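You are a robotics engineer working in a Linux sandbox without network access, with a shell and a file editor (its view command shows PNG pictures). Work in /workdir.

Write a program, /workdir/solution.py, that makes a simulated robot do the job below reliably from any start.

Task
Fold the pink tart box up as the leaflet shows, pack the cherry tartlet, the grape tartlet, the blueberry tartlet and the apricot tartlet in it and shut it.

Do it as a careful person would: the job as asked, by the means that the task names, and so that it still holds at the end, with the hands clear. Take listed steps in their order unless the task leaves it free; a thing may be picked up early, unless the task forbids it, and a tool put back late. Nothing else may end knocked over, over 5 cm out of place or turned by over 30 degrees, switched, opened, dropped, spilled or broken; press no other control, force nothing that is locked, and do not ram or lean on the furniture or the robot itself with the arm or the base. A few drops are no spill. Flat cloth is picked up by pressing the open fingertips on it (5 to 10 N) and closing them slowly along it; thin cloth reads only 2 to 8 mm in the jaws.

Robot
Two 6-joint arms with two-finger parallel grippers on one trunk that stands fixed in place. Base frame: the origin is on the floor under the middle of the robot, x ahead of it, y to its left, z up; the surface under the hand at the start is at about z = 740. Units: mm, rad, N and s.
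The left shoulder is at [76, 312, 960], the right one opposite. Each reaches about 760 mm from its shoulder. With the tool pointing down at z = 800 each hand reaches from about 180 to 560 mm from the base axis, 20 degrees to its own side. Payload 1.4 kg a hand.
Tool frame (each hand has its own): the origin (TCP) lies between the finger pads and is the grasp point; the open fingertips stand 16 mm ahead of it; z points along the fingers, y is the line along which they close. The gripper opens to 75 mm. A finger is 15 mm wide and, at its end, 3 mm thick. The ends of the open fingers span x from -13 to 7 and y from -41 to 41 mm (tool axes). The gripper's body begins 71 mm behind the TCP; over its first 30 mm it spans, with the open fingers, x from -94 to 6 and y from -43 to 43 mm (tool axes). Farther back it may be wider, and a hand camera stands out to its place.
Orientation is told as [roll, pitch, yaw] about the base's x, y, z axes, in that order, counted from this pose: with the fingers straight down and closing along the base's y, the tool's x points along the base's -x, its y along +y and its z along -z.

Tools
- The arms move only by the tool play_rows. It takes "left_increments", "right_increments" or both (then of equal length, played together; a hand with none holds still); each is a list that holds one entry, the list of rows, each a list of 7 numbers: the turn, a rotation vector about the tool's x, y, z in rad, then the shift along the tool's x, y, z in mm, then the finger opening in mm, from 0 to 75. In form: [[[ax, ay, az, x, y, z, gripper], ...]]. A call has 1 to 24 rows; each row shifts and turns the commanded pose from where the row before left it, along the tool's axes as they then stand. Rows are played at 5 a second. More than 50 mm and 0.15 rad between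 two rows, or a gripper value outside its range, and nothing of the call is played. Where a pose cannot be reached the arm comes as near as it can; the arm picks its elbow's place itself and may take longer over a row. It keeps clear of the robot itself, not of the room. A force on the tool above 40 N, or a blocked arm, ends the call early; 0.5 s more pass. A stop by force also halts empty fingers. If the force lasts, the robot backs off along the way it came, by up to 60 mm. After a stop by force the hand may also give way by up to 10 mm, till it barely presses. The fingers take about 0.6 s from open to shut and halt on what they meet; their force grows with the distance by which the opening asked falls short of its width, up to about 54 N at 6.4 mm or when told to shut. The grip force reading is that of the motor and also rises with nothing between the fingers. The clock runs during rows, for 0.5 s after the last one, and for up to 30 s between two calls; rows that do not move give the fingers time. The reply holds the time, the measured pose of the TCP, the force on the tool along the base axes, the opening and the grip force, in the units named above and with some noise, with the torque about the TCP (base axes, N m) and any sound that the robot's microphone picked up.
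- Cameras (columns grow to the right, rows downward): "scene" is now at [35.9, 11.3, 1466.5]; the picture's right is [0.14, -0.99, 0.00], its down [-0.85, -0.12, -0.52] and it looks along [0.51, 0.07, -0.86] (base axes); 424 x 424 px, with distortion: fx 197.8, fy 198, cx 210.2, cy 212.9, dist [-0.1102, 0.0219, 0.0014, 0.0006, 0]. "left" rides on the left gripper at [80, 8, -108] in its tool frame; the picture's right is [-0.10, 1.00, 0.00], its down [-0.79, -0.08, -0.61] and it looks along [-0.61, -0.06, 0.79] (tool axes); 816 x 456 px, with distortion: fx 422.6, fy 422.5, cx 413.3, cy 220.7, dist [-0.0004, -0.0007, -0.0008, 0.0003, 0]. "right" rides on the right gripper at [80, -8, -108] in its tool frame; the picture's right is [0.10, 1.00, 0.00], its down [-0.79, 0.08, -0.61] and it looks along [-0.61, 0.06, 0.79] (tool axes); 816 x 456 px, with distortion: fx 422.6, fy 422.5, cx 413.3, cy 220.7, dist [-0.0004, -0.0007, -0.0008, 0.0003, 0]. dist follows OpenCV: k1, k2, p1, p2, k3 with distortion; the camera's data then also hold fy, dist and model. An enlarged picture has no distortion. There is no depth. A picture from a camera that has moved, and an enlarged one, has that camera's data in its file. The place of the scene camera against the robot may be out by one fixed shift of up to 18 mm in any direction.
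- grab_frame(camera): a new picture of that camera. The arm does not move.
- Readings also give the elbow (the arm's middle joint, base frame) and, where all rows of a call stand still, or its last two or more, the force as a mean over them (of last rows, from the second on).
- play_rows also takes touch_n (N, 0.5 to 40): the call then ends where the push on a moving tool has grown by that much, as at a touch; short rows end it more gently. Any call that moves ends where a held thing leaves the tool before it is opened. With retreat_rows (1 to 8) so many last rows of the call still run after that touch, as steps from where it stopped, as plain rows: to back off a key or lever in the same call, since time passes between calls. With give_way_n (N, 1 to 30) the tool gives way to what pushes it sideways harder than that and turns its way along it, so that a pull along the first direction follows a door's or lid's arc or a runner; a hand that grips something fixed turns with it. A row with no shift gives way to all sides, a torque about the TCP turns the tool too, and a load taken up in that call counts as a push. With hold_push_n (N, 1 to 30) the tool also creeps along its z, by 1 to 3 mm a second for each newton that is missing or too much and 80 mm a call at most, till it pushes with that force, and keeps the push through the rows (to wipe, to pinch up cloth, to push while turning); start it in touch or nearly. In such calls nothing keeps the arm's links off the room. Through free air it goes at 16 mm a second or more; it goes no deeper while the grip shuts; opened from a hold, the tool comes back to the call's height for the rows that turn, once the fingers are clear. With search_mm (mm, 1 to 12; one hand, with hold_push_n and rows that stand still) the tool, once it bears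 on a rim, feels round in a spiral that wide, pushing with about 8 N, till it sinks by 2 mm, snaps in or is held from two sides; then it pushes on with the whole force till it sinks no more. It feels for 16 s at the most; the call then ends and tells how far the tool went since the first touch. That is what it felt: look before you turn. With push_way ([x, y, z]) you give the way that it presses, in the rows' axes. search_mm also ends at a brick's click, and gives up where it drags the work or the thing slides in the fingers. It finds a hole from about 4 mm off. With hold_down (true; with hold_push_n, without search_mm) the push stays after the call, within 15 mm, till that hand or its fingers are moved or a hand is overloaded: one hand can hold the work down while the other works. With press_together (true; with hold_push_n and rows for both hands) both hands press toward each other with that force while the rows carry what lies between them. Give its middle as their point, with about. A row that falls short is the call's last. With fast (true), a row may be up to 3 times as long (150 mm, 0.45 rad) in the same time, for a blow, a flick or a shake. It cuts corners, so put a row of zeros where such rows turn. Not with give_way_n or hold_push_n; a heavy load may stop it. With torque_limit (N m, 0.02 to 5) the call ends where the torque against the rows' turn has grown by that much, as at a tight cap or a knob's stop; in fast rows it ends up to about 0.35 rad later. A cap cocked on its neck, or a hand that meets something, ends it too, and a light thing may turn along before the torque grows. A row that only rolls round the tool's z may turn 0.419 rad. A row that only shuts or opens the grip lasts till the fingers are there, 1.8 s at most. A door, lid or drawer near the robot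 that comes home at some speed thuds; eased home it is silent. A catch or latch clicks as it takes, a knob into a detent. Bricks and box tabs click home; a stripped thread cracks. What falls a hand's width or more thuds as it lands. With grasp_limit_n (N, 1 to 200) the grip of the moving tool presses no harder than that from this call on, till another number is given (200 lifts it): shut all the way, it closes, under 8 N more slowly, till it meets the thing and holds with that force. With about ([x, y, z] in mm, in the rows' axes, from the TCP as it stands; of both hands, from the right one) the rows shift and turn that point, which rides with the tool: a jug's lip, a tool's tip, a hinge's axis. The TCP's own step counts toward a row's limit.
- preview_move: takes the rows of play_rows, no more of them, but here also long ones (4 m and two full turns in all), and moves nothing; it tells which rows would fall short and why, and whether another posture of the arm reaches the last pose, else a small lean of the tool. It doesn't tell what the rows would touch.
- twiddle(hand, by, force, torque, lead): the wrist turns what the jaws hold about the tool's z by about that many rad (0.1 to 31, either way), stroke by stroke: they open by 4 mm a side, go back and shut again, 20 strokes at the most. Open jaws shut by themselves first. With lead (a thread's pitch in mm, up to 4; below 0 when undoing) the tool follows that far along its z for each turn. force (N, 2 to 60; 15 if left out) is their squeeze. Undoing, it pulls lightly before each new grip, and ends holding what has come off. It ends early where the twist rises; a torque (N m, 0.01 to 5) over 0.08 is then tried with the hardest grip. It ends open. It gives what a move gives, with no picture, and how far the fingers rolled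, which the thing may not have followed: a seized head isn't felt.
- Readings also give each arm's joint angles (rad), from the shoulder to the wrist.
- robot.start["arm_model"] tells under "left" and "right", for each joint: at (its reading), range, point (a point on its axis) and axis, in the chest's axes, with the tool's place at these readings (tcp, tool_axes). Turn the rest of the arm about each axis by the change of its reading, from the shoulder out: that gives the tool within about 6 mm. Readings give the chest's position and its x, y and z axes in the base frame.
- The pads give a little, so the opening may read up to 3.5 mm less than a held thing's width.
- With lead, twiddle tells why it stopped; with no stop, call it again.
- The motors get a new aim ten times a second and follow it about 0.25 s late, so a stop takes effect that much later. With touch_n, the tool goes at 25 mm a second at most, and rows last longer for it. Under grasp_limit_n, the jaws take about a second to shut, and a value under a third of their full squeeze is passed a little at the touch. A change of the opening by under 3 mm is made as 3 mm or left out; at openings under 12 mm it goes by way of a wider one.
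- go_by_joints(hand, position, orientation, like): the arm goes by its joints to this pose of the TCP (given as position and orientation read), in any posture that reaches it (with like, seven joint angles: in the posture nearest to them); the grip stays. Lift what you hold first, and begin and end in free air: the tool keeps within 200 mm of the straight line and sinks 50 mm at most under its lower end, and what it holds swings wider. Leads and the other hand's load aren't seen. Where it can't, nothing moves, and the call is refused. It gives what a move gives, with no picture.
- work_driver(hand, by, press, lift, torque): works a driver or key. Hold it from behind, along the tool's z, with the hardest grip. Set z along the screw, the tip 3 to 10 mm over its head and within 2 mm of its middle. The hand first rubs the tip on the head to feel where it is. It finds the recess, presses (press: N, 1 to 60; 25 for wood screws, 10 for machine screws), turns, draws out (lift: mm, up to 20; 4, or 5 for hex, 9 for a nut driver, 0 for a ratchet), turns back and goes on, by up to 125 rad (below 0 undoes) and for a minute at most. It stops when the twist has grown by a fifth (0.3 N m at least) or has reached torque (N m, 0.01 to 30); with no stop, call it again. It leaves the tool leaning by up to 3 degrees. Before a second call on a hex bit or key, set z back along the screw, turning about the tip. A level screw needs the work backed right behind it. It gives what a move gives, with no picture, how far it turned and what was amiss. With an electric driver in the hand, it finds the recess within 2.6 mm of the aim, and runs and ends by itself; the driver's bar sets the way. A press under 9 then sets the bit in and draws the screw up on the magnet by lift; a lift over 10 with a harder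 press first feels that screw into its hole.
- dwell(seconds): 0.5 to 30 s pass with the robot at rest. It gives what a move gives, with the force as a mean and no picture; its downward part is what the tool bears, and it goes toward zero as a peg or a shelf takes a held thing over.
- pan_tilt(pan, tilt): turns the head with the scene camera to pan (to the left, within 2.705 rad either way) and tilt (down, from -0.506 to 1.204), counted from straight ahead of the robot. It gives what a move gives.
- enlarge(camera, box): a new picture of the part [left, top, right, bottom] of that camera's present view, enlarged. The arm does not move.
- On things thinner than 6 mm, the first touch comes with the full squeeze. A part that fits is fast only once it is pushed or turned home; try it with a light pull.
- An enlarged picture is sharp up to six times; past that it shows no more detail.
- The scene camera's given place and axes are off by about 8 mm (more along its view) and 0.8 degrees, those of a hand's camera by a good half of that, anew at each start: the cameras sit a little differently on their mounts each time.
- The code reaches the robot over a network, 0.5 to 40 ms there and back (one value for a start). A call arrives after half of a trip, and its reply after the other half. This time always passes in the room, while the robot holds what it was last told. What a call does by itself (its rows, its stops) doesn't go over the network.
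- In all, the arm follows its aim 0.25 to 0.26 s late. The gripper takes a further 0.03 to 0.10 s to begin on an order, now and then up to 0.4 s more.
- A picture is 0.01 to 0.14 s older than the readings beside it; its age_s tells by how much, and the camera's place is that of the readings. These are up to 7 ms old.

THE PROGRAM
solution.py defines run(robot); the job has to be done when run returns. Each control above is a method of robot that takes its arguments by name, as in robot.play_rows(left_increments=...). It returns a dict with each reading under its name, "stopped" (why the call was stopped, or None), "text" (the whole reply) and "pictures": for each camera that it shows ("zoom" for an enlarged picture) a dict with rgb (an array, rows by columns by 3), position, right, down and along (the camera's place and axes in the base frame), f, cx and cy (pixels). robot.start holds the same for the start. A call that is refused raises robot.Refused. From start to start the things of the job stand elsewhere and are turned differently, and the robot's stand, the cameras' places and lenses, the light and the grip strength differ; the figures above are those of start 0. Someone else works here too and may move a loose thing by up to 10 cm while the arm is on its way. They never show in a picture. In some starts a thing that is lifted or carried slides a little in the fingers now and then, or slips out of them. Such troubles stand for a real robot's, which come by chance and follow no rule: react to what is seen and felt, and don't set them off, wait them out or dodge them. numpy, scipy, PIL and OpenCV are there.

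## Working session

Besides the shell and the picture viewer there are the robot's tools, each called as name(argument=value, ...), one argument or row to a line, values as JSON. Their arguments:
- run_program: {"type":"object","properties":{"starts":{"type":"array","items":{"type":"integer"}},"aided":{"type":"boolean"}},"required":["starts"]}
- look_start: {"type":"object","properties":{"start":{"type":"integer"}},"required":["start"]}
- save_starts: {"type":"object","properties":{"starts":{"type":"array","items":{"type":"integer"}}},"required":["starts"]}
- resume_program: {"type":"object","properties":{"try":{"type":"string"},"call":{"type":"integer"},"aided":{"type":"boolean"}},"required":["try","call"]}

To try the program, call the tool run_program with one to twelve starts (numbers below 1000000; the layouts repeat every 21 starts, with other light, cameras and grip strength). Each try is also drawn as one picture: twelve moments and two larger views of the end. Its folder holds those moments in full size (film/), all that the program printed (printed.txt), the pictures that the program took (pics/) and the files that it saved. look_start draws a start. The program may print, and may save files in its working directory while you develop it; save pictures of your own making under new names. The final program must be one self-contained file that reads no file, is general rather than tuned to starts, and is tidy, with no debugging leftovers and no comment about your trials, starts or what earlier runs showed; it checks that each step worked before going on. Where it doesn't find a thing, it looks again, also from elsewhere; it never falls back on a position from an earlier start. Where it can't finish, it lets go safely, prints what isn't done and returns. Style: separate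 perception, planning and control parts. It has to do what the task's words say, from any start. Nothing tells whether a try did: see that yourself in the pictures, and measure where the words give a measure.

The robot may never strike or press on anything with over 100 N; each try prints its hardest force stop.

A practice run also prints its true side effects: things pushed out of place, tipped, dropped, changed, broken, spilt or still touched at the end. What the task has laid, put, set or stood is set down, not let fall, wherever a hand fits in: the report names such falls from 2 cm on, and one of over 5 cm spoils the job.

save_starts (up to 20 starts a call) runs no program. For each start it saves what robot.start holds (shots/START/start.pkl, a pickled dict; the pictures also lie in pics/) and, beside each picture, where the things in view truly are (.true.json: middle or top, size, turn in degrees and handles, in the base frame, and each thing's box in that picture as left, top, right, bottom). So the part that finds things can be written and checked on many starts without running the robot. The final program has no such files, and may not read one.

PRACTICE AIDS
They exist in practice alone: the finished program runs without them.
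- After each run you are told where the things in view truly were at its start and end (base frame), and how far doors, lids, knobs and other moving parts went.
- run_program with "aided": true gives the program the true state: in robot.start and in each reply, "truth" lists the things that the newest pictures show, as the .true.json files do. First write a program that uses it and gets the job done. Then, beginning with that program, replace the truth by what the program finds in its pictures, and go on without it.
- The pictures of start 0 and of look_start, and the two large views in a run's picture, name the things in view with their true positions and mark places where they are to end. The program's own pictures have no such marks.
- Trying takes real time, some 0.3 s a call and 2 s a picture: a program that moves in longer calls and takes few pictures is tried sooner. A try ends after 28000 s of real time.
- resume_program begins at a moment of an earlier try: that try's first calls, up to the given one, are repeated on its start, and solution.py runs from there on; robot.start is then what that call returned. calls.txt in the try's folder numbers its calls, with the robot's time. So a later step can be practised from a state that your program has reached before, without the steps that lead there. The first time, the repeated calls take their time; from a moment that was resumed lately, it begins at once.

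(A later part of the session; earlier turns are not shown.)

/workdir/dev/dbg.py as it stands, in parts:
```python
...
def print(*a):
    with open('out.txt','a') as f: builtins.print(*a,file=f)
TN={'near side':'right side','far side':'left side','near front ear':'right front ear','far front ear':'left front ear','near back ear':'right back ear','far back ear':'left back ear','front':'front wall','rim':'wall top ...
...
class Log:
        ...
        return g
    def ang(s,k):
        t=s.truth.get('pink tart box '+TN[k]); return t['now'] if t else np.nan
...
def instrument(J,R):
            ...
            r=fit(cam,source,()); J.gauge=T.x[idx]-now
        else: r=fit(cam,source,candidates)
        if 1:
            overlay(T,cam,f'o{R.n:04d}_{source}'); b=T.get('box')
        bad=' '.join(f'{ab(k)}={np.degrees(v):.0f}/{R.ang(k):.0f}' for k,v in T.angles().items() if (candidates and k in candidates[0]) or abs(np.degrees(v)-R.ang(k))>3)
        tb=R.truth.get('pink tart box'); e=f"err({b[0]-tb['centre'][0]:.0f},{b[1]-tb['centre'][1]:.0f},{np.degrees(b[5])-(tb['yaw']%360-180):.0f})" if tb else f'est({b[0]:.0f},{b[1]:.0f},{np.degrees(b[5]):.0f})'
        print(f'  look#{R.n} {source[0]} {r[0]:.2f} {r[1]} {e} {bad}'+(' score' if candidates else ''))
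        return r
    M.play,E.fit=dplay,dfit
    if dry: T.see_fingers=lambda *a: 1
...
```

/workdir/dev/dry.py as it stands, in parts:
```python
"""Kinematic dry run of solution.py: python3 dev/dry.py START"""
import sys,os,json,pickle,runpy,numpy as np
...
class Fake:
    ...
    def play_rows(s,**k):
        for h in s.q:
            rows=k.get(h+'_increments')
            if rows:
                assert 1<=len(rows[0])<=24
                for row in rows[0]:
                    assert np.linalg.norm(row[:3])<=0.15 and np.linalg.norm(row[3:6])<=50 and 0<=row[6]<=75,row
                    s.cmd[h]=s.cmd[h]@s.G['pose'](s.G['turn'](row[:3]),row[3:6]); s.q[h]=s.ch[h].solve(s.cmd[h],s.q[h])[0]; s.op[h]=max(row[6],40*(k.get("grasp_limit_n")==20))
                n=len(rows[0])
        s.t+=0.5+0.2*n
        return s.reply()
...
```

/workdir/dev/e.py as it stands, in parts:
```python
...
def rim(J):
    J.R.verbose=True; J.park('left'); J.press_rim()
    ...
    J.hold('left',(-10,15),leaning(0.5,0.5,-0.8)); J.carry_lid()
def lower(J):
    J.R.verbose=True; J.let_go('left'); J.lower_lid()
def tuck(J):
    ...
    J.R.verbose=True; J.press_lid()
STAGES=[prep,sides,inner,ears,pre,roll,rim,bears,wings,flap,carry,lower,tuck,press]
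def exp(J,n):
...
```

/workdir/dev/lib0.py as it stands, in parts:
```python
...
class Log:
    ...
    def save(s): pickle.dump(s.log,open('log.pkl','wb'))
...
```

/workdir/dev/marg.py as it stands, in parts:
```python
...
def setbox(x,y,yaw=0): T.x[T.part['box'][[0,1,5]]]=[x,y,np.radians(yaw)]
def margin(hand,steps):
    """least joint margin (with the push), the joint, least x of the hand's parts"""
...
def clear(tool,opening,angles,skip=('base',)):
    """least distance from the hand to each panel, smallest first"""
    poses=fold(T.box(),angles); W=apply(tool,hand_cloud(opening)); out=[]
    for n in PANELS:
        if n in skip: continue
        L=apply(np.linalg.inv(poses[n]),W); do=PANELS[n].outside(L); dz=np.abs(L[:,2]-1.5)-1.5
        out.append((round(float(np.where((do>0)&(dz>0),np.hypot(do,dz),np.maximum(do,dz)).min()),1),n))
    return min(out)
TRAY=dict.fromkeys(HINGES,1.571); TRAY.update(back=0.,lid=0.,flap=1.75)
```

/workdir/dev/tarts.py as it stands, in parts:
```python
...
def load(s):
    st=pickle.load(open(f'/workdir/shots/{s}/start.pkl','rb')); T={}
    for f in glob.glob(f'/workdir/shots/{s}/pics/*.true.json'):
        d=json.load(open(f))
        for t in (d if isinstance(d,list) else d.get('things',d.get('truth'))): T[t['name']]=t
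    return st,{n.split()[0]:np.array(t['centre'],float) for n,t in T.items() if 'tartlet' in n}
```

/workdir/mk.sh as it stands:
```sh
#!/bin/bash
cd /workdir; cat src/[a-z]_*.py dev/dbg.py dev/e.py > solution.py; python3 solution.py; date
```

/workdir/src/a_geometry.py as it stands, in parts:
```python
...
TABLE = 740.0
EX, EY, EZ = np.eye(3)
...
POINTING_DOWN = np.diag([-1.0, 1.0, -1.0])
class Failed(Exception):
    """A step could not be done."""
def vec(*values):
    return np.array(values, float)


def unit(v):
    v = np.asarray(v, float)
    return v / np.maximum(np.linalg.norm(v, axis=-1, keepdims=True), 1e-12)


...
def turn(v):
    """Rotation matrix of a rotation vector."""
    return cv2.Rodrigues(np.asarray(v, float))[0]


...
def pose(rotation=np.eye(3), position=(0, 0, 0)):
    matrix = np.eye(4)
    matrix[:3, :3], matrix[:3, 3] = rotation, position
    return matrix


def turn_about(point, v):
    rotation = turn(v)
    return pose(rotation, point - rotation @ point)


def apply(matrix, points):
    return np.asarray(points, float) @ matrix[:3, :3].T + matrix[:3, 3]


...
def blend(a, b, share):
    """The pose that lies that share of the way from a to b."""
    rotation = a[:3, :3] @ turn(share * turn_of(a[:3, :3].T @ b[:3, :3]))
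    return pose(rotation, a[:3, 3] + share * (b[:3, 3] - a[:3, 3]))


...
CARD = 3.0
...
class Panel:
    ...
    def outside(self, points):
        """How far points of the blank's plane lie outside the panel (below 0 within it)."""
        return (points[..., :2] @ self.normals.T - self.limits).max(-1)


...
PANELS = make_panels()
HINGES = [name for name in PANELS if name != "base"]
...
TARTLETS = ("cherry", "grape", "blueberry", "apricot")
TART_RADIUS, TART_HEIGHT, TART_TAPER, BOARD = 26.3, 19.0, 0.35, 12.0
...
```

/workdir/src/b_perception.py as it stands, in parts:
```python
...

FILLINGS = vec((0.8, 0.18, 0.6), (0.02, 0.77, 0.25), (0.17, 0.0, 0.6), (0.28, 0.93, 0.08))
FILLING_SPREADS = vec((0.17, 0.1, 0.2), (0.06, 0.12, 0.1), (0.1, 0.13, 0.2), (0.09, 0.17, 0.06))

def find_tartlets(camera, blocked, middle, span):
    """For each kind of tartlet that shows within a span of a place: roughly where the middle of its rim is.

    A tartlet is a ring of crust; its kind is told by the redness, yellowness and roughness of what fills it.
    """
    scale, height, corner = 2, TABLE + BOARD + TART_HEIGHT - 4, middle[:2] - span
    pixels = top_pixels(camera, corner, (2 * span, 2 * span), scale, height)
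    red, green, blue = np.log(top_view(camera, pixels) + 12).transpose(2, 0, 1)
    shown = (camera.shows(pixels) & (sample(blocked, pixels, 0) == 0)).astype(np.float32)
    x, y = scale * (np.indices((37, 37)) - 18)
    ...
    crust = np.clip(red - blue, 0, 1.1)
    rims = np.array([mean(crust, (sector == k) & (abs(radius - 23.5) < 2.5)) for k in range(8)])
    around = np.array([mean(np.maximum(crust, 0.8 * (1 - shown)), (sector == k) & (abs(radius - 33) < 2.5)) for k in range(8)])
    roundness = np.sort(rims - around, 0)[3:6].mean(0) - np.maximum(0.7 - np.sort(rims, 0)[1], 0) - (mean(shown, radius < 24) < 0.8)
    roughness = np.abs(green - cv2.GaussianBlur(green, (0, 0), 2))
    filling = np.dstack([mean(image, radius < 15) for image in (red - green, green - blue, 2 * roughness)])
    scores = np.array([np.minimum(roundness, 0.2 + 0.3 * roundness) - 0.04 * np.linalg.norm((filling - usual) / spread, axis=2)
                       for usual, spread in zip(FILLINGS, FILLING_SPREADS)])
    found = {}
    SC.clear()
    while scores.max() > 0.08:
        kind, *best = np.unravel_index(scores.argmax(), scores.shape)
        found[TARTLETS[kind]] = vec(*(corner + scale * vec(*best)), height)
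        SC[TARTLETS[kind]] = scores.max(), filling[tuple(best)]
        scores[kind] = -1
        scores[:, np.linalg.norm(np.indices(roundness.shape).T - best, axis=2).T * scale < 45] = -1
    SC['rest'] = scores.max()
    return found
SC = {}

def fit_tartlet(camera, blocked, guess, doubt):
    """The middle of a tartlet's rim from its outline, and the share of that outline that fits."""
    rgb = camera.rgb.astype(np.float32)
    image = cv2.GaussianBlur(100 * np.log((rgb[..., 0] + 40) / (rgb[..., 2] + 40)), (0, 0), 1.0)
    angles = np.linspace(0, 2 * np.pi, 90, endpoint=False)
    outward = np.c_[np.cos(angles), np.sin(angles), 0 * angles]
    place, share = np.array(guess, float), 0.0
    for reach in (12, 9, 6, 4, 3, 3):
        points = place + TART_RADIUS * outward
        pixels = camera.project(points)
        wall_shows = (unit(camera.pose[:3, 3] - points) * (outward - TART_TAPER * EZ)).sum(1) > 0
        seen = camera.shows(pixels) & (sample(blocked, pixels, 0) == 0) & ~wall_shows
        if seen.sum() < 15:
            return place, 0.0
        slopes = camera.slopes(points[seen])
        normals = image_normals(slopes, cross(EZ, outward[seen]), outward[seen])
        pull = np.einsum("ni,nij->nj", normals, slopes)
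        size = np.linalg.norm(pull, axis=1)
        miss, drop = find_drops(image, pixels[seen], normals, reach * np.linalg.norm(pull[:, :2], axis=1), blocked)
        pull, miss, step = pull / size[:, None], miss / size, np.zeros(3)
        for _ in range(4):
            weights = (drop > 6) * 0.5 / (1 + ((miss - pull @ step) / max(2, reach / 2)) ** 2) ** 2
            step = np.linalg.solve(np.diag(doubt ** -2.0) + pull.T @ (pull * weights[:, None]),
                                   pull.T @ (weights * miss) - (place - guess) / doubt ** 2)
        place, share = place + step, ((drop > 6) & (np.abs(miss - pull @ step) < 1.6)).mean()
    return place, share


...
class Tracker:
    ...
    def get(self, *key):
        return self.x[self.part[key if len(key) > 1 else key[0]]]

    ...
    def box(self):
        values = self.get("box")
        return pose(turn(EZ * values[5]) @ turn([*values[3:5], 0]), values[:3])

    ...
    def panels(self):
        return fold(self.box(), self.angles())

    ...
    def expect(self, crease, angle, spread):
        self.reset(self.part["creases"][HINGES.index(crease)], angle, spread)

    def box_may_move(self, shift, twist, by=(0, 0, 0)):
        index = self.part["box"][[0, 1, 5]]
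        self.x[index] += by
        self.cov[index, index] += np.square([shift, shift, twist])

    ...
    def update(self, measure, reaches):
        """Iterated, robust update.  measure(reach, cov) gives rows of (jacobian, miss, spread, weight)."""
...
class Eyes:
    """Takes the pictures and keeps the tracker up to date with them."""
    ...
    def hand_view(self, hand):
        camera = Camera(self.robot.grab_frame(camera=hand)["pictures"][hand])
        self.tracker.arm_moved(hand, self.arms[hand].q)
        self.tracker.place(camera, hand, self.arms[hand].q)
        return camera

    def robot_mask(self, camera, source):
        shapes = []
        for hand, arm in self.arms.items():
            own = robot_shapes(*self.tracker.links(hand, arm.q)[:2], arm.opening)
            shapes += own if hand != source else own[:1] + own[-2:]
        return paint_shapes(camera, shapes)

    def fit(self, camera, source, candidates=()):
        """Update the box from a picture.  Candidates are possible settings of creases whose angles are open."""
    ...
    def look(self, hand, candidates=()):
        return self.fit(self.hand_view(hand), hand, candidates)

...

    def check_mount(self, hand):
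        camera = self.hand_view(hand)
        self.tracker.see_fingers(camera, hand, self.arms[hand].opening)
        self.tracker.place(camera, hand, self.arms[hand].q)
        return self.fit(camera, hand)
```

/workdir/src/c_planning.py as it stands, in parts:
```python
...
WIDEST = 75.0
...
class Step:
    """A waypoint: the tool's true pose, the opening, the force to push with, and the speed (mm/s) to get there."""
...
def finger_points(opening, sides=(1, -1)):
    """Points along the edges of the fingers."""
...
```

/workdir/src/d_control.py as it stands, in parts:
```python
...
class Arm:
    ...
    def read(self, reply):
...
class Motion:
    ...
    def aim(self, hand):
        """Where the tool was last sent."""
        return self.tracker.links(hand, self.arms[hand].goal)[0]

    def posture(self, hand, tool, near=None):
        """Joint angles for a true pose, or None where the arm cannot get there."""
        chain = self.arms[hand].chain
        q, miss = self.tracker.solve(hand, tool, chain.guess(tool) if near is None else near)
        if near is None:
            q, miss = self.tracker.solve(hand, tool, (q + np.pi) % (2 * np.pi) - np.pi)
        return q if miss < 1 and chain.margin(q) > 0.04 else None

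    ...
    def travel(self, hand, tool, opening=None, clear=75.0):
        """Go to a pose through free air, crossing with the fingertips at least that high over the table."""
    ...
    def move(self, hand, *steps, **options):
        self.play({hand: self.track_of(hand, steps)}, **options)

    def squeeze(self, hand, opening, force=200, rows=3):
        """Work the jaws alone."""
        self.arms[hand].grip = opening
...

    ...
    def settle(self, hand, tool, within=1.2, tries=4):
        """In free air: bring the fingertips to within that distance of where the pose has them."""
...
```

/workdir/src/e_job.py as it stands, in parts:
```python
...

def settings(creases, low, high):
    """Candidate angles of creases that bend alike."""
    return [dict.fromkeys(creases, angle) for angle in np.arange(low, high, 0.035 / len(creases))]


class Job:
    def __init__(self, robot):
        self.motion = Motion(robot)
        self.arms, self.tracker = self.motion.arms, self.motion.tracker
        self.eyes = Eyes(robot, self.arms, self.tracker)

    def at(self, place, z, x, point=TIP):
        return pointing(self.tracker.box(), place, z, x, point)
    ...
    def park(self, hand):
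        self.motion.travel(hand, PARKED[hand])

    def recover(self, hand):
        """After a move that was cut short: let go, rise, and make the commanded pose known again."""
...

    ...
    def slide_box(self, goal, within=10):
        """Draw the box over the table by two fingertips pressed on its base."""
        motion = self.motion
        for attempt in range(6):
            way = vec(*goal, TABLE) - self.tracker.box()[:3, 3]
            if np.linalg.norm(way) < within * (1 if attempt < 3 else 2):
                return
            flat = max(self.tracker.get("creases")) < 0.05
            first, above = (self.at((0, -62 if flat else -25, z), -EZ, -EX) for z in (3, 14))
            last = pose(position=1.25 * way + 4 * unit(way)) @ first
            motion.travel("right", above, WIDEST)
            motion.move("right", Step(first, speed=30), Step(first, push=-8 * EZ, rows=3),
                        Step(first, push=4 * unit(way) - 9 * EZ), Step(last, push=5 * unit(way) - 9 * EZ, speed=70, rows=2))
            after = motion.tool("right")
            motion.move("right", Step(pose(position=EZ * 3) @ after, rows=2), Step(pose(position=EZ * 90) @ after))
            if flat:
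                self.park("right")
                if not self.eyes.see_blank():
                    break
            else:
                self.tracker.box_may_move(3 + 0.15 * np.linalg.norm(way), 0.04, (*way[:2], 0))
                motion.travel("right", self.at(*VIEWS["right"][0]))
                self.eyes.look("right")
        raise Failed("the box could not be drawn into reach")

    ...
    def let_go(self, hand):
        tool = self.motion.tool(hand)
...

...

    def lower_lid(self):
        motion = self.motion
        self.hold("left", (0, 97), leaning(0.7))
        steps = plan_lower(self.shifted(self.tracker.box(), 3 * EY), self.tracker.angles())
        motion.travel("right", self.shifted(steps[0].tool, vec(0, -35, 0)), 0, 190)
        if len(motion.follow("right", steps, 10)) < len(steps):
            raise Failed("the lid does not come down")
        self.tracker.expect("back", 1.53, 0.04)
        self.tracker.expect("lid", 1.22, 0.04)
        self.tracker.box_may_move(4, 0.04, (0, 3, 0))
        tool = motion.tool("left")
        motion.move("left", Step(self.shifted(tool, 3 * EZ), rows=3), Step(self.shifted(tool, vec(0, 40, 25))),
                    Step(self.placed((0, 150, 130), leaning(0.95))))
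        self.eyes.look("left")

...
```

```bash
cd /workdir; python3 - <<'E'
p='src/b_perception.py'; s=open(p).read()
s=s.replace('''FILLINGS = vec((0.8, 0.18, 0.6), (0.02, 0.77, 0.25), (0.17, 0.0, 0.6), (0.28, 0.93, 0.08))
FILLING_SPREADS = vec((0.17, 0.1, 0.2), (0.06, 0.12, 0.1), (0.1, 0.13, 0.2), (0.09, 0.17, 0.06))''','''FILLINGS = vec((0.82, 0.18, 1.0), (0.02, 0.78, 0.48), (0.18, 0.0, 1.0), (0.28, 0.93, 0.1))
FILLING_SPREADS = vec((0.17, 0.1, 0.3), (0.08, 0.12, 0.15), (0.1, 0.13, 0.3), (0.1, 0.17, 0.06))''')
a=s.index('    found = {}\n    SC.clear()'); b=s.index('def fit_tartlet')
s=s[:a]+'''    found, grid = {}, corner + scale * np.indices(roundness.shape).transpose(1, 2, 0)
    while scores.max() > 0.06:
        kind, row, column = np.unravel_index(scores.argmax(), scores.shape)
        place, share = fit_tartlet(camera, blocked, vec(*grid[row, column], height), vec(10, 10, 6))
        if share > 0.45:
            found[TARTLETS[kind]], scores[kind] = place, -1
        scores[:, np.linalg.norm(grid - grid[row, column], axis=2) < (45 if share > 0.45 else 12)] = -1
    return found


'''+s[b:]
s=s.replace("that shows within a span of a place: roughly where","that shows within a span of a place: where")
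s=s.replace('''    def check_mount(self, hand):''','''    def see_tartlets(self, middle, span, with_box=False):
        camera = self.hand_view("left")
        if with_box:
            self.fit(camera, "left")
        return find_tartlets(camera, self.robot_mask(camera, "left"), middle, span)

    def check_mount(self, hand):''')
open(p,'w').write(s)

p='src/c_planning.py'; s=open(p).read()
s+='''

PLACES = ((29, 29), (-35, 28), (-30, -35), (35, -37))
PAD = vec(-3, 0, 2)
RELEASED = 62.0


def at_tartlet(rim, lean, heading, above=0.0):
    """The pose with a tartlet's rim between the pads, or that far above; the hand leans back from a heading."""
    rotation = turn(EZ * heading) @ turn(-EY * lean) @ POINTING_DOWN
    return pose(rotation, rim + EZ * above - rotation @ PAD)


def room_around(tool, opening, poses, rims):
    """How far the fingers and the hand's camera stay from the box's walls and from the tartlets."""
    camera = [(x, y, z) for x in (60, 102) for y in (-15, 8, 31) for z in (-95, -125)]
    points = apply(tool, np.vstack([finger_points(opening)[::2], camera]))

    def distance(a, b):
        return np.where((a > 0) & (b > 0), np.hypot(a, b), np.maximum(a, b)).min()

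    walls = []
    for name in HINGES:
        local = apply(np.linalg.inv(poses[name]), points)
        walls.append(distance(PANELS[name].outside(local), np.abs(local[:, 2] - CARD / 2) - CARD / 2) + 2)
    return min(walls + [distance(np.linalg.norm(points[:, :2] - rim[:2], axis=1) - TART_RADIUS, points[:, 2] - rim[2]) for rim in rims])
'''
open(p,'w').write(s)

p='src/e_job.py'; s=open(p).read()
s=s.replace('''        self.eyes = Eyes(robot, self.arms, self.tracker)
''','''        self.eyes = Eyes(robot, self.arms, self.tracker)
        self.tartlets = {}
''')
s=s.replace('''

def settings(''','''SURVEYS = [at_tartlet(vec(*place), lean, heading) for place, lean, heading in (
    ((265, 240, 990), -0.05, 0), ((400, 150, 930), 0, -0.3), ((400, 320, 930), 0, 0), ((330, 40, 900), 0, -0.7))]


def settings(''')
s=s.replace('''            way = vec(*goal, TABLE) - self.tracker.box()[:3, 3]
            if np.linalg.norm(way) < within * (1 if attempt < 3 else 2):''','''            way, yaw = vec(*goal, TABLE) - self.tracker.box()[:3, 3], self.tracker.get("box")[5]
            if max(np.linalg.norm(way), 180 * abs(yaw)) < within * (1 if attempt < 3 else 2):''')
s=s.replace('''            last = pose(position=1.25 * way + 4 * unit(way)) @ first
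''','''            twist = np.clip(-yaw, -0.5, 0.5)
            last = pose(position=1.25 * way + 4 * unit(way)) @ turn_about(self.tracker.box()[:3, 3], EZ * twist) @ first
''')
s=s.replace("self.tracker.box_may_move(3 + 0.15 * np.linalg.norm(way), 0.04, (*way[:2], 0))","self.tracker.box_may_move(3 + 0.15 * np.linalg.norm(way), 0.04 + 0.3 * abs(twist), (*way[:2], twist))")
s=s.replace('''    def lower_lid(self):''','''    # ---- packing ----

    def see_tartlets(self, middle, span, with_box=False):
        found = self.eyes.see_tartlets(middle, span, with_box)
        self.tartlets.update(found)
        return found

    def search_for(self, kind):
        for view in SURVEYS:
            self.motion.travel("left", view, WIDEST)
            if kind in self.see_tartlets(vec(420, 120), 380):
                return
        raise Failed(f"the {kind} tartlet was not found")

    def ways_to(self, rim, lean, opening, kind):
        """For each heading at which the left hand can lean so over a tartlet: the room that it has there."""
        chain, poses = self.arms["left"].chain, self.tracker.panels()
        others = [place for other, place in self.tartlets.items() if other != kind]
        straight, ways = np.arctan2(*(rim - chain.points[0])[1::-1]), {}
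        for offset in np.arange(-1.2, 1.21, 0.15):
            postures = [self.motion.posture("left", at_tartlet(rim, lean, straight + offset, above)) for above in (0, 62)]
            if all(q is not None and chain.margin(q) > 0.12 and q[2] > 0.45 for q in postures):
                room = room_around(at_tartlet(rim, lean, straight + offset), opening, poses, others)
                ways[straight + offset] = min(room, 10) - abs(offset)
        return ways

    def choose_grasp(self, kind, goal):
        """The hand's lean, and its headings when it takes a tartlet and when it sets it down."""
        choices = []
        for lean in np.arange(0, 0.66, 0.08):
            ways = self.ways_to(self.tartlets[kind], lean, 70, kind), self.ways_to(goal, lean, RELEASED, kind)
            if all(ways):
                choices.append((min(max(way.values()) for way in ways) - 2 * lean, lean, *(max(way, key=way.get) for way in ways)))
        if not choices:
            raise Failed(f"the {kind} tartlet is out of reach")
        print('  grasp', kind, np.round(max(choices), 2))
        return max(choices)[1:]

    def take_tartlet(self, kind, lean, heading):
        """Returns whether the tartlet was where it had been seen, and is now held."""
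        motion, expected = self.motion, self.tartlets.pop(kind)
        motion.travel("left", at_tartlet(expected, lean, heading, 55), WIDEST)
        if kind not in self.see_tartlets(expected, 140) or np.linalg.norm(self.tartlets[kind] - expected) > 25:
            return False
        for above in (24, 0):
            tool = at_tartlet(self.tartlets[kind], lean, heading, above)
            motion.move("left", Step(tool, 72, speed=50))
            motion.settle("left", tool, 1.5, 2)
            if above and kind not in self.see_tartlets(expected, 60):
                return False
        motion.squeeze("left", 0, 3.5, 12)
        print('  held', self.arms['left'].opening, self.R.last['left_grip_force'], self.R.tart(kind))
        return abs(self.arms["left"].opening - 2 * TART_RADIUS) < 7

    def set_down_tartlet(self, kind, place, lean, heading):
        motion = self.motion

        def over_place(above):
            return at_tartlet(apply(self.tracker.box(), (*place, CARD + TART_HEIGHT)), lean, heading, above)

        lifted, hover = pose(position=EZ * 34) @ motion.aim("left"), over_place(60)
        way = np.linalg.norm((hover - lifted)[:2, 3])
        motion.move("left", Step(lifted, speed=50), Step(pose(position=-EZ * 10) @ blend(lifted, hover, max(1 - 170 / way, 0)), speed=110),
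                    Step(pose(position=EZ * 4) @ blend(hover, pose(lifted[:3, :3], (*lifted[:2, 3], hover[2, 3])), min(130 / way, 1))), Step(hover, speed=80))
        self.eyes.look("left")
        print('  over', self.R.tart(kind))
        motion.move("left", Step(over_place(24), speed=50))
        motion.settle("left", over_place(24), 1.5, 3)
        motion.move("left", Step(over_place(1), speed=30))
        motion.settle("left", over_place(0.5), 1.5, 2)
        print('  down', self.R.tart(kind))
        motion.squeeze("left", RELEASED, 3.5, 4)
        motion.move("left", Step(over_place(25), speed=40), Step(over_place(62), WIDEST, speed=70), grasp_limit_n=200)
        del self.tartlets[kind]
        self.see_tartlets(self.tracker.box()[:3, 3], 110, with_box=True)
        print('  set', self.R.tart(kind))

    def is_packed(self, kind):
        return kind in self.tartlets and np.abs(apply(np.linalg.inv(self.tracker.box()), self.tartlets[kind])[:2] + (0, 2)).max() < 42

    def pack(self, kind, place):
        for _ in range(6):
            if kind not in self.tartlets:
                self.search_for(kind)
            if self.is_packed(kind):
                return
            lean, taking, setting = self.choose_grasp(kind, apply(self.tracker.box(), (*place, CARD + TART_HEIGHT)))
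            try:
                if self.take_tartlet(kind, lean, taking):
                    self.set_down_tartlet(kind, place, lean, setting)
                else:
                    self.motion.squeeze("left", 72)
            except Failed as trouble:
                print(f"{kind} tartlet: {trouble}")
                self.tartlets.pop(kind, None)
                self.recover("left")
        raise Failed(f"the {kind} tartlet is not in the box")

    # ---- shutting ----

    def lower_lid(self):''')
open(p,'w').write(s)

p='dev/dbg.py'; s=open(p).read()
s=s.replace('''    def ang(s,k):''','''    def tart(s,k):
        t=s.truth.get(k+' tartlet'); b=s.truth.get('pink tart box')
        if not t: return ''
        return f"{t['centre']} inbox{(vec(*t['centre'])-[*b['centre'][:2],740])@turn(EZ*np.radians(b['yaw']-180))} tilt{t['tilt']}"+('' if k+' tartlet' in s.now else ' (old)')
    def ang(s,k):''')
s=s.replace('''    M.play,E.fit=dplay,dfit''','''    st=E.see_tartlets
    def dst(middle,span,with_box=False):
        if dry: return {k:getattr(J,'put',{}).get(k,vec(*R.truth[k+' tartlet']['centre'][:2],771)) for k in TARTLETS}
        f=st(middle,span,with_box)
        print(f'  tarts#{R.n}',*(f"{k[0]}{p.round().astype(int)}e{(p-R.truth.get(k+' tartlet',dict(centre=p))['centre']-9*EZ).round().astype(int)}" for k,p in f.items()))
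        return f
    E.see_tartlets=dst
    if dry:
        sd=J.set_down_tartlet
        def dsd(kind,place,*a):
            J.put={**getattr(J,'put',{}),kind:apply(T.box(),(*place,22))}; sd(kind,place,*a)
        J.set_down_tartlet=dsd
    M.play,E.fit=dplay,dfit''')
open(p,'w').write(s)
p='dev/e.py'; s=open(p).read()
s=s.replace('''def lower(J):
    J.R.verbose=True; J.let_go('left'); J.lower_lid()''','''def near(J):
    J.R.verbose=True; J.let_go('left'); J.park('left'); J.slide_box((380,-125)); J.park('right')
def pack(J):
    J.R.verbose=True
    for k,p in zip(TARTLETS,PLACES): J.pack(k,p)
def lower(J):
    J.R.verbose=True; J.lower_lid()''').replace("carry,lower,tuck,press]","carry,near,pack]#,lower,tuck,press]")
open(p,'w').write(s)
p='dev/dry.py'; s=open(p).read()
s=s.replace('''max(row[6],40*(k.get("grasp_limit_n")==20))''','''max(row[6],{20:40,3.5:52}.get(k.get("grasp_limit_n"),0))''')
open(p,'w').write(s)
E
./mk.sh; cat > tmp/t.py <<'E'
import os,time; os.makedirs('/workdir/tmp/dry',exist_ok=True); os.chdir('/workdir/tmp/dry')
exec(open('/workdir/dev/marg.py').read())
for n in map(int,sys.argv[1:]):
    if os.path.exists('out.txt'): os.remove('out.txt')
    F=dry.Fake(n,G); R=Log(F); J=Job(R); instrument(J,R); T=J.tracker; setbox(380,-125); t=time.time()
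    for k,v in dict(TRAY,back=0.6,lid=0.2,flap=1.0).items(): T.expect(k,v,0.01); R.truth['pink tart box '+TN[k]]=dict(now=np.degrees(v))
    try:
        for k,p in zip(TARTLETS,PLACES): J.pack(k,p)
    except Failed as e: print(e)
    print(n,round(F.t),round(time.time()-t),*[l.strip()[6:] for l in open('out.txt') if 'grasp' in l or 'tartlet:' in l])
E
python3 tmp/t.py 12 11 5 6 19
```

```text
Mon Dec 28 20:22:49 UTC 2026
12 109 16 cherry [ 8.59  0.48 -0.24 -1.3 ] grape [ 6.99  0.48 -0.09  0.25] blueberry [ 7.89  0.48 -0.31 -1.76] apricot [ 6.97  0.48 -0.14 -0.77]
11 108 12 cherry [ 8.59  0.48 -0.15 -1.3 ] grape [ 8.4   0.08 -0.02 -0.65] blueberry [ 7.89  0.48 -0.5  -1.76] apricot [ 6.97  0.48 -1.12 -0.77]
5 100 11 cherry [ 8.59  0.48 -0.29 -1.3 ] grape [ 8.39  0.08 -0.53 -0.65] blueberry [ 7.89  0.48 -0.44 -1.76] apricot [ 6.96  0.48 -0.63 -0.77]
6 112 11 cherry [ 8.59  0.48  0.36 -1.3 ] grape [ 8.41  0.08  0.16 -0.65] blueberry [ 7.89  0.48  0.15 -1.76] apricot [ 6.97  0.48 -0.05 -0.77]
19 102 11 cherry [ 8.59  0.48 -0.7  -1.3 ] grape [ 8.41  0.08 -0.61 -0.65] blueberry [ 7.89  0.48 -0.36 -1.76] apricot [ 6.97  0.48 -0.34 -0.77]
```

```bash
cd /workdir; sed -i 's/for way in ways) - 2 \* lean, lean/for way in ways) - 4 * lean, lean/' src/e_job.py; ./mk.sh; python3 tmp/t.py 12 11; tail -14 dev/e.py; ls runs | tail -3
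```

```text
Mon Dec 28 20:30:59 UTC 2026
12 109 17 cherry [ 7.63  0.48 -0.24 -1.3 ] grape [ 6.03  0.48 -0.09  0.25] blueberry [ 6.93  0.48 -0.31 -1.76] apricot [ 6.01  0.48 -0.14 -0.77]
11 108 11 cherry [ 7.63  0.48 -0.15 -1.3 ] grape [ 8.24  0.08 -0.02 -0.65] blueberry [ 6.93  0.48 -0.5  -1.76] apricot [ 6.01  0.48 -1.12 -0.77]
    J.R.verbose=True; J.let_go('left'); J.park('left'); J.slide_box((380,-125)); J.park('right')
def pack(J):
    J.R.verbose=True
    for k,p in zip(TARTLETS,PLACES): J.pack(k,p)
def lower(J):
    J.R.verbose=True; J.lower_lid()
def tuck(J):
    J.R.verbose=True; J.tuck_flap()
def press(J):
    J.R.verbose=True; J.press_lid()
STAGES=[prep,sides,inner,ears,pre,roll,rim,bears,wings,flap,carry,near,pack]#,lower,tuck,press]
def exp(J,n):
    for k in range(getattr(J,'stage',0),len(STAGES)):
        STAGES[k](J); J.stage=k+1; mark(J,STAGES[k].__name__)
058_start12
059_start12
060_start12
```

resume_program(
  try="058_start12",
  call=463,
  aided=true,
)

```text
start 12: the program ran to its end; ended at 1016 s after 136 calls; force stops 0; side effects: none; picture: runs/061_start12/film.png
truly, at the start (base frame, mm): pink tart box middle [510.0, -142.0, 742.0], turned 180.0 degrees; cherry tartlet middle [628.0, 162.0, 762.0], turned 96.0 degrees; pink tart box inside top [510.0, -143.0, 743.0], turned 180.0 degrees; grape tartlet middle [619.0, 248.0, 762.0], turned 119.0 degrees; blueberry tartlet middle [528.0, 151.0, 762.0], turned 142.0 degrees; apricot tartlet middle [519.0, 237.0, 762.0], turned 165.0 degrees; pink tart box right side middle [404.0, -141.0, 742.0], turned to -0.0 degrees (shut 90.0, open 0.0); pink tart box right front ear middle [404.0, -29.0, 741.0], turned to 0.0 degrees (shut 90.0, open 0.0); pink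 tart box right back ear middle [404.0, -252.0, 742.0], turned to -0.0 degrees (shut 90.0, open 0.0); pink tart box front wall middle [510.0, -30.0, 741.0], turned to 0.0 degrees (shut 90.0, open 0.0); pink tart box wall top middle [510.0, -2.0, 741.0], turned to -0.0 degrees (shut 90.0, open 0.0); pink tart box inner wall middle [510.0, 25.0, 741.0], turned to -0.0 degrees (shut 90.0, open 0.0); pink tart box back wall middle [510.0, -253.0, 742.0], turned to -0.0 degrees (shut 90.0, open 0.0); pink tart box right lid wing middle [414.0, -362.0, 741.0], turned to 0.0 degrees (shut 90.0, open 0.0); pink tart box left side middle [616.0, -142.0, 742.0], turned to -0.0 degrees (shut 90.0, open 0.0); pink tart box left front ear middle [616.0, -29.0, 741.0], turned to 0.0 degrees (shut 90.0, open 0.0)
truly, at the end (base frame, mm): pink tart box middle [371.0, -141.0, 741.0], turned 175.0 degrees; cherry tartlet middle [402.0, -111.0, 753.0], turned 32.0 degrees; pink tart box inside top [370.0, -142.0, 743.0], turned 175.0 degrees; grape tartlet middle [340.0, -110.0, 753.0], turned 131.0 degrees; blueberry tartlet middle [340.0, -166.0, 753.0], turned 58.0 degrees; apricot tartlet middle [404.0, -182.0, 753.0], turned 131.0 degrees; pink tart box lid flap middle [346.0, -408.0, 871.0], turned to 58.4 degrees (shut 90.0, open 0.0); pink tart box right lid wing middle [278.0, -324.0, 827.0], turned to 96.6 degrees (shut 90.0, open 0.0); pink tart box lid middle [352.0, -338.0, 809.0], turned to -1.7 degrees (shut 90.0, open 0.0); pink tart box wall top middle [378.0, -57.0, 790.0], turned to 91.5 degrees (shut 90.0, open 0.0); pink tart box left lid wing middle [429.0, -338.0, 827.0], turned to 90.2 degrees (shut 90.0, open 0.0); pink tart box front wall middle [379.0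, -54.0, 766.0], turned to 89.4 degrees (shut 90.0, open 0.0); pastry board middle [579.0, 201.0, 746.0], turned 97.0 degrees; pink tart box inner wall middle [378.0, -61.0, 766.0], turned to 87.6 degrees (shut 90.0, open 0.0); pink tart box right back ear middle [309.0, -221.0, 766.0], turned to 85.4 degrees (shut 90.0, open 0.0); pink tart box back wall middle [361.0, -248.0, 755.0], turned to 32.4 degrees (shut 90.0, open 0.0)
truly, parts that move: pink tart box right side turns from 90 (shut) to 0 (open) degrees: -0 at the start, -0 to 90 on the way, 89.9 at the end; pink tart box right front ear turns from 90 (shut) to 0 (open) degrees: 0 at the start, 0 to 89.6 on the way, 89.6 at the end; pink tart box right back ear turns from 90 (shut) to 0 (open) degrees: -0 at the start, -0 to 89.5 on the way, 85.4 at the end; pink tart box front wall turns from 90 (shut) to 0 (open) degrees: 0 at the start, 0 to 89.4 on the way, 89.4 at the end; pink tart box wall top turns from 90 (shut) to 0 (open) degrees: -0 at the start, -0 to 91.6 on the way, 91.5 at the end; pink tart box inner wall turns from 90 (shut) to 0 (open) degrees: -0 at the start, -0 to 87.6 on the way, 87.6 at the end; pink tart box back wall turns from 90 (shut) to 0 (open) degrees: -0 at the start, -0.1 to 88.1 on the way, 32.4 at the end; pink tart box right lid wing turns from 90 (shut) to 0 (open) degrees: 0 at the start, 0 to 165.1 on the way, 96.6 at the end
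```

```bash
cd /workdir; R=$(ls runs | tail -1); echo $R; cut -c1-170 runs/$R/out.txt | head -100; tail -5 runs/$R/printed.txt
```

```text
061_start12
resumed /workdir/runs/058_start12/cp463.pkl
#464 let_go l[-5 15 81] e[3 -3 2] F[1 -1 -2] g0/42 | (378,-160,1)y-8 NS=90 FS=90 FFE=90 NBE=86 FBE=90 front=89 rim=92 inner=88 back=34 flap=58 FW=90 
#465 travel l[-245 565 195] e[-1 2 1] F[4 3 1] g0/43 | NW=97 
#467 slide_box r[1 -7 4][-11 67 4] e[-1 2 1] F[-4 -6 9] g75/0 | (381,-116,1)y-4 back=33 lid=-2 
#468 slide_box r[4 -6 96][-9 68 96] e[2 1 2] F[-0 1 -2] g75/0 | 
  look#470 r 0.42 92 err(6,-3,-1) 
#472 slide_box r[-12 -76 5][-18 -2 5] e[-7 -3 2] F[5 4 8] g75/0 | (371,-125,1)y-3 
#473 slide_box r[-9 -74 97][-15 0 97] e[3 2 2] F[2 -0 -2] g75/0 | (369,-126,1)y-2 
  look#475 r 0.31 55 err(8,-3,-2) 
#477 slide_box r[7 -51 4][4 23 4] e[-1 2 1] F[-6 -5 9] g75/0 | (375,-120,1)y-2 
#478 slide_box r[8 -50 95][5 25 96] e[1 1 1] F[-0 1 -2] g75/0 | (376,-119,1)y-2 
  look#480 r 0.37 80 err(5,-3,-0) 
== CP 481 t=831 near | (376,-119,1)y-2 NS=90 FS=90 NBE=85 FBE=89 rim=92 back=32 lid=-2 flap=58 NW=97 FW=90 
  tarts#483 a[514 235 771]e[-5 -2  0] g[609 245 770]e[-10  -3  -1] b[524 150 769]e[-4 -1 -2]
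  tarts#485 b[529 149 771]e[ 1 -2  0] c[629 158 768]e[ 1 -4 -3] a[526 228 769]e[ 7 -9 -2]
  grasp cherry [ 7.63  0.48 -0.24 -1.29]
  tarts#487 c[632 161 768]e[ 4 -1 -3]
#488 take_tartlet l[233 259 39][247 329 39] e[1 2 1] F[0 0 2] g72/0 | 
  tarts#491 c[634 160 768]e[ 6 -2 -3]
#492 take_tartlet l[234 255 16][249 325 16] e[1 -2 3] F[1 0 2] g72/0 | 
  held 43.6 5.4 [626.0, 163.0, 762.0] inbox[240.01 290.55  22.  ] tilt1
  grasp cherry [ 7.63  0.48 -0.24 -1.29]
  tarts#498 c[631 162 767]e[ 5 -1 -4]
#499 take_tartlet l[234 258 39][248 332 39] e[2 1 2] F[2 -1 2] g75/0 | 
  tarts#501 c[634 160 767]e[ 8 -3 -4]
#502 take_tartlet l[233 256 15][249 329 14] e[-0 1 2] F[-10 3 2] g75/0 | 
  held 48.2 2.6 [626.0, 163.0, 762.0] inbox[240.01 290.55  22.  ] tilt0
#507 set_down_tartlet l[7 21 70][49 34 70] e[-1 -1 2] F[-6 6 -0] g44/5 | 
  look#508 l 0.41 37 err(5,-4,-0) 
  over [404.0, -88.0, 814.0] inbox[26.9  31.96 74.  ] tilt0
#509 set_down_tartlet l[7 22 31][48 35 31] e[-2 0 -1] F[-0 1 1] g44/5 | 
#511 set_down_tartlet l[8 22 9][50 36 9] e[-0 1 0] F[-0 1 1] g44/5 | 
  down [405.0, -87.0, 753.0] inbox[27.87 32.99 13.  ] tilt0
#513 set_down_tartlet l[-4 16 68][67 40 69] e[3 -0 -1] F[-0 1 -2] g75/0 | 
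  look#514 l 0.42 39 err(5,-4,-0) 
  tarts#514 c[410 -91 760]e[ 4 -3 -2]
  set [406.0, -88.0, 753.0] inbox[28.9  32.03 13.  ] tilt0
  grasp grape [ 6.68  0.4  -0.1   0.11]
  tarts#516 g[622 247 766]e[ 3 -1 -5]
#517 take_tartlet l[230 344 38][235 416 39] e[6 1 3] F[-10 0 1] g72/0 | 
  tarts#520 g[624 247 767]e[ 5 -1 -4]
#521 take_tartlet l[225 346 13][229 417 13] e[-1 3 0] F[-3 1 3] g72/0 | 
  held 43.2 5.1 [619.0, 249.0, 762.0] inbox[230.01 376.26  22.  ] tilt1
  grasp grape [ 6.68  0.4  -0.09  0.11]
  tarts#527 g[623 248 768]e[ 4 -1 -3]
#528 take_tartlet l[226 347 38][229 419 38] e[0 3 1] F[0 -0 2] g72/0 | 
  tarts#531 g[624 248 767]e[ 5 -1 -4]
#532 take_tartlet l[227 343 14][232 414 14] e[1 -1 1] F[1 -0 2] g72/0 | 
  held 46.2 2.4 [617.0, 250.0, 762.0] inbox[227.98 377.19  22.  ] tilt0
#537 set_down_tartlet l[-33 4 68][-40 49 68] e[-1 -1 0] F[-4 6 0] g46/2 | 
  look#538 l 0.30 36 err(5,-4,-0) 
  over [338.0, -93.0, 814.0] inbox[-38.88  24.66  74.  ] tilt6
#539 set_down_tartlet l[-35 3 31][-42 49 31] e[-3 -2 -0] F[-1 -0 2] g46/2 | NFE=90 
#543 set_down_tartlet l[-31 5 9][-38 51 9] e[1 -0 0] F[2 0 2] g46/2 | 
  down [342.0, -90.0, 755.0] inbox[-34.99  27.8   15.  ] tilt6
#545 set_down_tartlet l[-27 -10 69][-38 64 69] e[3 -1 -1] F[0 -0 -2] g75/0 | 
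  look#546 l 0.27 24 err(5,-4,-0) 
  tarts#546 c[408 -91 762]e[ 2 -3  0] g[347 -93 762]e[ 4 -2  0]
  set [343.0, -91.0, 753.0] inbox[-33.96  26.83  13.  ] tilt0
  grasp blueberry [ 7.16  0.4  -0.31 -1.76]
  tarts#548 b[533 151 767]e[ 5  0 -4]
#549 take_tartlet l[131 245 36][150 314 36] e[-1 -0 -1] F[0 0 2] g72/0 | 
  tarts#552 b[535 149 765]e[ 7 -2 -6]
#553 take_tartlet l[134 244 13][154 313 13] e[1 1 2] F[-3 1 4] g72/0 | 
  held 44.6 4.5 [531.0, 151.0, 762.0] inbox[145.48 275.24  22.  ] tilt0
  grasp blueberry [ 7.16  0.4  -0.31 -1.76]
  tarts#559 b[537 153 767]e[ 3  0 -4]
#560 take_tartlet l[136 248 36][155 317 36] e[0 1 -0] F[1 -0 2] g72/0 | 
  tarts#561 b[542 150 765]e[ 8 -3 -6]
#562 take_tartlet l[144 244 14][163 313 14] e[3 -1 3] F[-6 3 1] g72/0 | 
  held 49.2 2.7 [533.0, 153.0, 762.0] inbox[147.41 277.31  22.  ] tilt0
#566 set_down_tartlet l[-10 -42 70][-54 -35 69] e[-2 -4 2] F[-6 7 -0] g45/3 | (371,-140,1)y-5 
  look#567 l 0.43 30 err(5,-3,-0) 
  over [344.0, -149.0, 800.0] inbox[-26.11 -11.32  60.  ] tilt2
#568 set_down_tartlet l[-7 -36 32][-52 -32 32] e[1 0 0] F[-5 8 1] g45/4 | 
#569 set_down_tartlet l[-6 -38 17][-51 -34 16] e[1 -1 8] F[2 -3 6] g45/4 | 
  down [341.0, -167.0, 753.0] inbox[-27.53 -29.51  13.  ] tilt0
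#573 set_down_tartlet l[7 -39 66][-68 -31 66] e[-1 -1 -4] F[-0 -1 -2] g75/0 | 
  look#574 l 0.58 36 err(5,-3,0) 
  tarts#574 b[ 345 -170  758]e[ 5 -4 -4]
  set [340.0, -166.0, 753.0] inbox[-28.62 -28.6   13.  ] tilt0
  grasp apricot [ 7.73  0.48 -0.15 -0.8 ]
  tarts#576 a[527 242 768]e[ 4  2 -3]
#577 take_tartlet l[116 360 36][121 432 36] e[1 -1 -1] F[0 -0 3] g72/0 | 
  tarts#578 a[527 240 767]e[ 4  0 -4]
#579 take_tartlet l[117 358 14][122 430 14] e[1 -1 2] F[-1 1 3] g72/0 | 
  held 47.9 1.6 [524.0, 239.0, 762.0] inbox[119.39 390.89  22.  ] tilt0
#584 set_down_tartlet l[23 -58 73][52 -24 73] e[2 -4 5] F[-5 8 0] g44/5 | (371,-141,1)y-5 
  look#585 l 0.46 24 err(5,-2,-0) 
  over [401.0, -182.0, 808.0] inbox[ 33.46 -38.23  68.  ] tilt2
#586 set_down_tartlet l[18 -53 30][47 -20 31] e[-3 1 -1] F[-2 2 1] g44/5 | 
#590 set_down_tartlet l[24 -55 15][52 -21 15] e[2 -0 6] F[-0 1 4] g44/4 | 
  down [404.0, -182.0, 753.0] inbox[ 36.45 -37.97  13.  ] tilt1
#594 set_down_tartlet l[13 -70 71][62 -14 70] e[2 -5 1] F[1 -2 -2] g75/0 | 
  look#595 l 0.59 39 err(5,-2,-0) 
  tarts#595
  set [404.0, -182.0, 753.0] inbox[ 36.45 -37.97  13.  ] tilt0
  tarts#597 g[ 338 -104  760]e[-2  6 -2]
  tarts#599 a[ 405 -171  763]e[ 1 11  1]
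== CP 599 t=1016 pack | (371,-141,1)y-5 NBE=85 front=89 rim=92 inner=88 back=32 lid=-2 flap=58 NW=97 FW=90 
```

```bash
cd /workdir; python3 - <<'E'
import pickle,numpy as np
L=pickle.load(open('runs/061_start12/log.pkl','rb'))
for kind,a,b in (('cherry',503,511),('grape',533,540),('blueberry',562,572),('apricot',579,588)):
    for n in range(a,b):
        name,k,r=L[n-464]; t={t['name']:t for t in r.get('truth') or []}; u=t.get(kind+' tartlet'); bx=t.get('pink tart box')
        rows=k.get('left_increments',[[]])[0]
        print(kind[0],n,name[:4],len(rows),round(r['clock'],1),np.round(r['left_position']),'g',r['left_opening'],r['left_grip_force'],u and (np.array(u['centre'])-r['left_position']).round(),u and u['tilt'],bx and bx['centre'][:2],r['stopped'] or '',r.get('heard',''))
E
cat runs/061_start12/printed.txt | tail; grep -n -i -m5 "slid\|slip" runs/061_start12/calls.txt
```

```text
c 503 play 1 864.9 [626. 159. 770.] g 74.6 0.0 [-0.  4. -8.] 0 [376.0, -119.0]  
c 504 play 1 865.6 [627. 162. 770.] g 74.2 0.1 [-1.  1. -8.] 0 [376.0, -119.0]  
c 505 play 12 870.0 [628. 164. 770.] g 48.2 2.6 [-2. -1. -8.] 0 [376.0, -119.0]  
c 506 play 24 875.4 [409. -79. 826.] g 43.6 5.3 [  3.   1. -12.] 0 [376.0, -119.0]  
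c 507 play 1 876.1 [401. -89. 826.] g 43.6 4.7 [  4.   1. -12.] 0 [376.0, -119.0]  Traceback (most recent call last):
  File "<stdin>", line 7, in <module>
KeyError: 'clock'
```

```bash
cd /workdir; python3 - <<'E'
from PIL import Image
fs=['o0508_left','o0538_left','o0567_left','o0585_left','o0574_left','o0595_left']
W=Image.new('RGB',(816*2,456*3))
for i,f in enumerate(fs): W.paste(Image.open(f'runs/061_start12/{f}.jpg'),((i%2)*816,(i//2)*456))
W.resize((1360,1140)).save('tmp/m.png')
E
```

```text
(no output)
```

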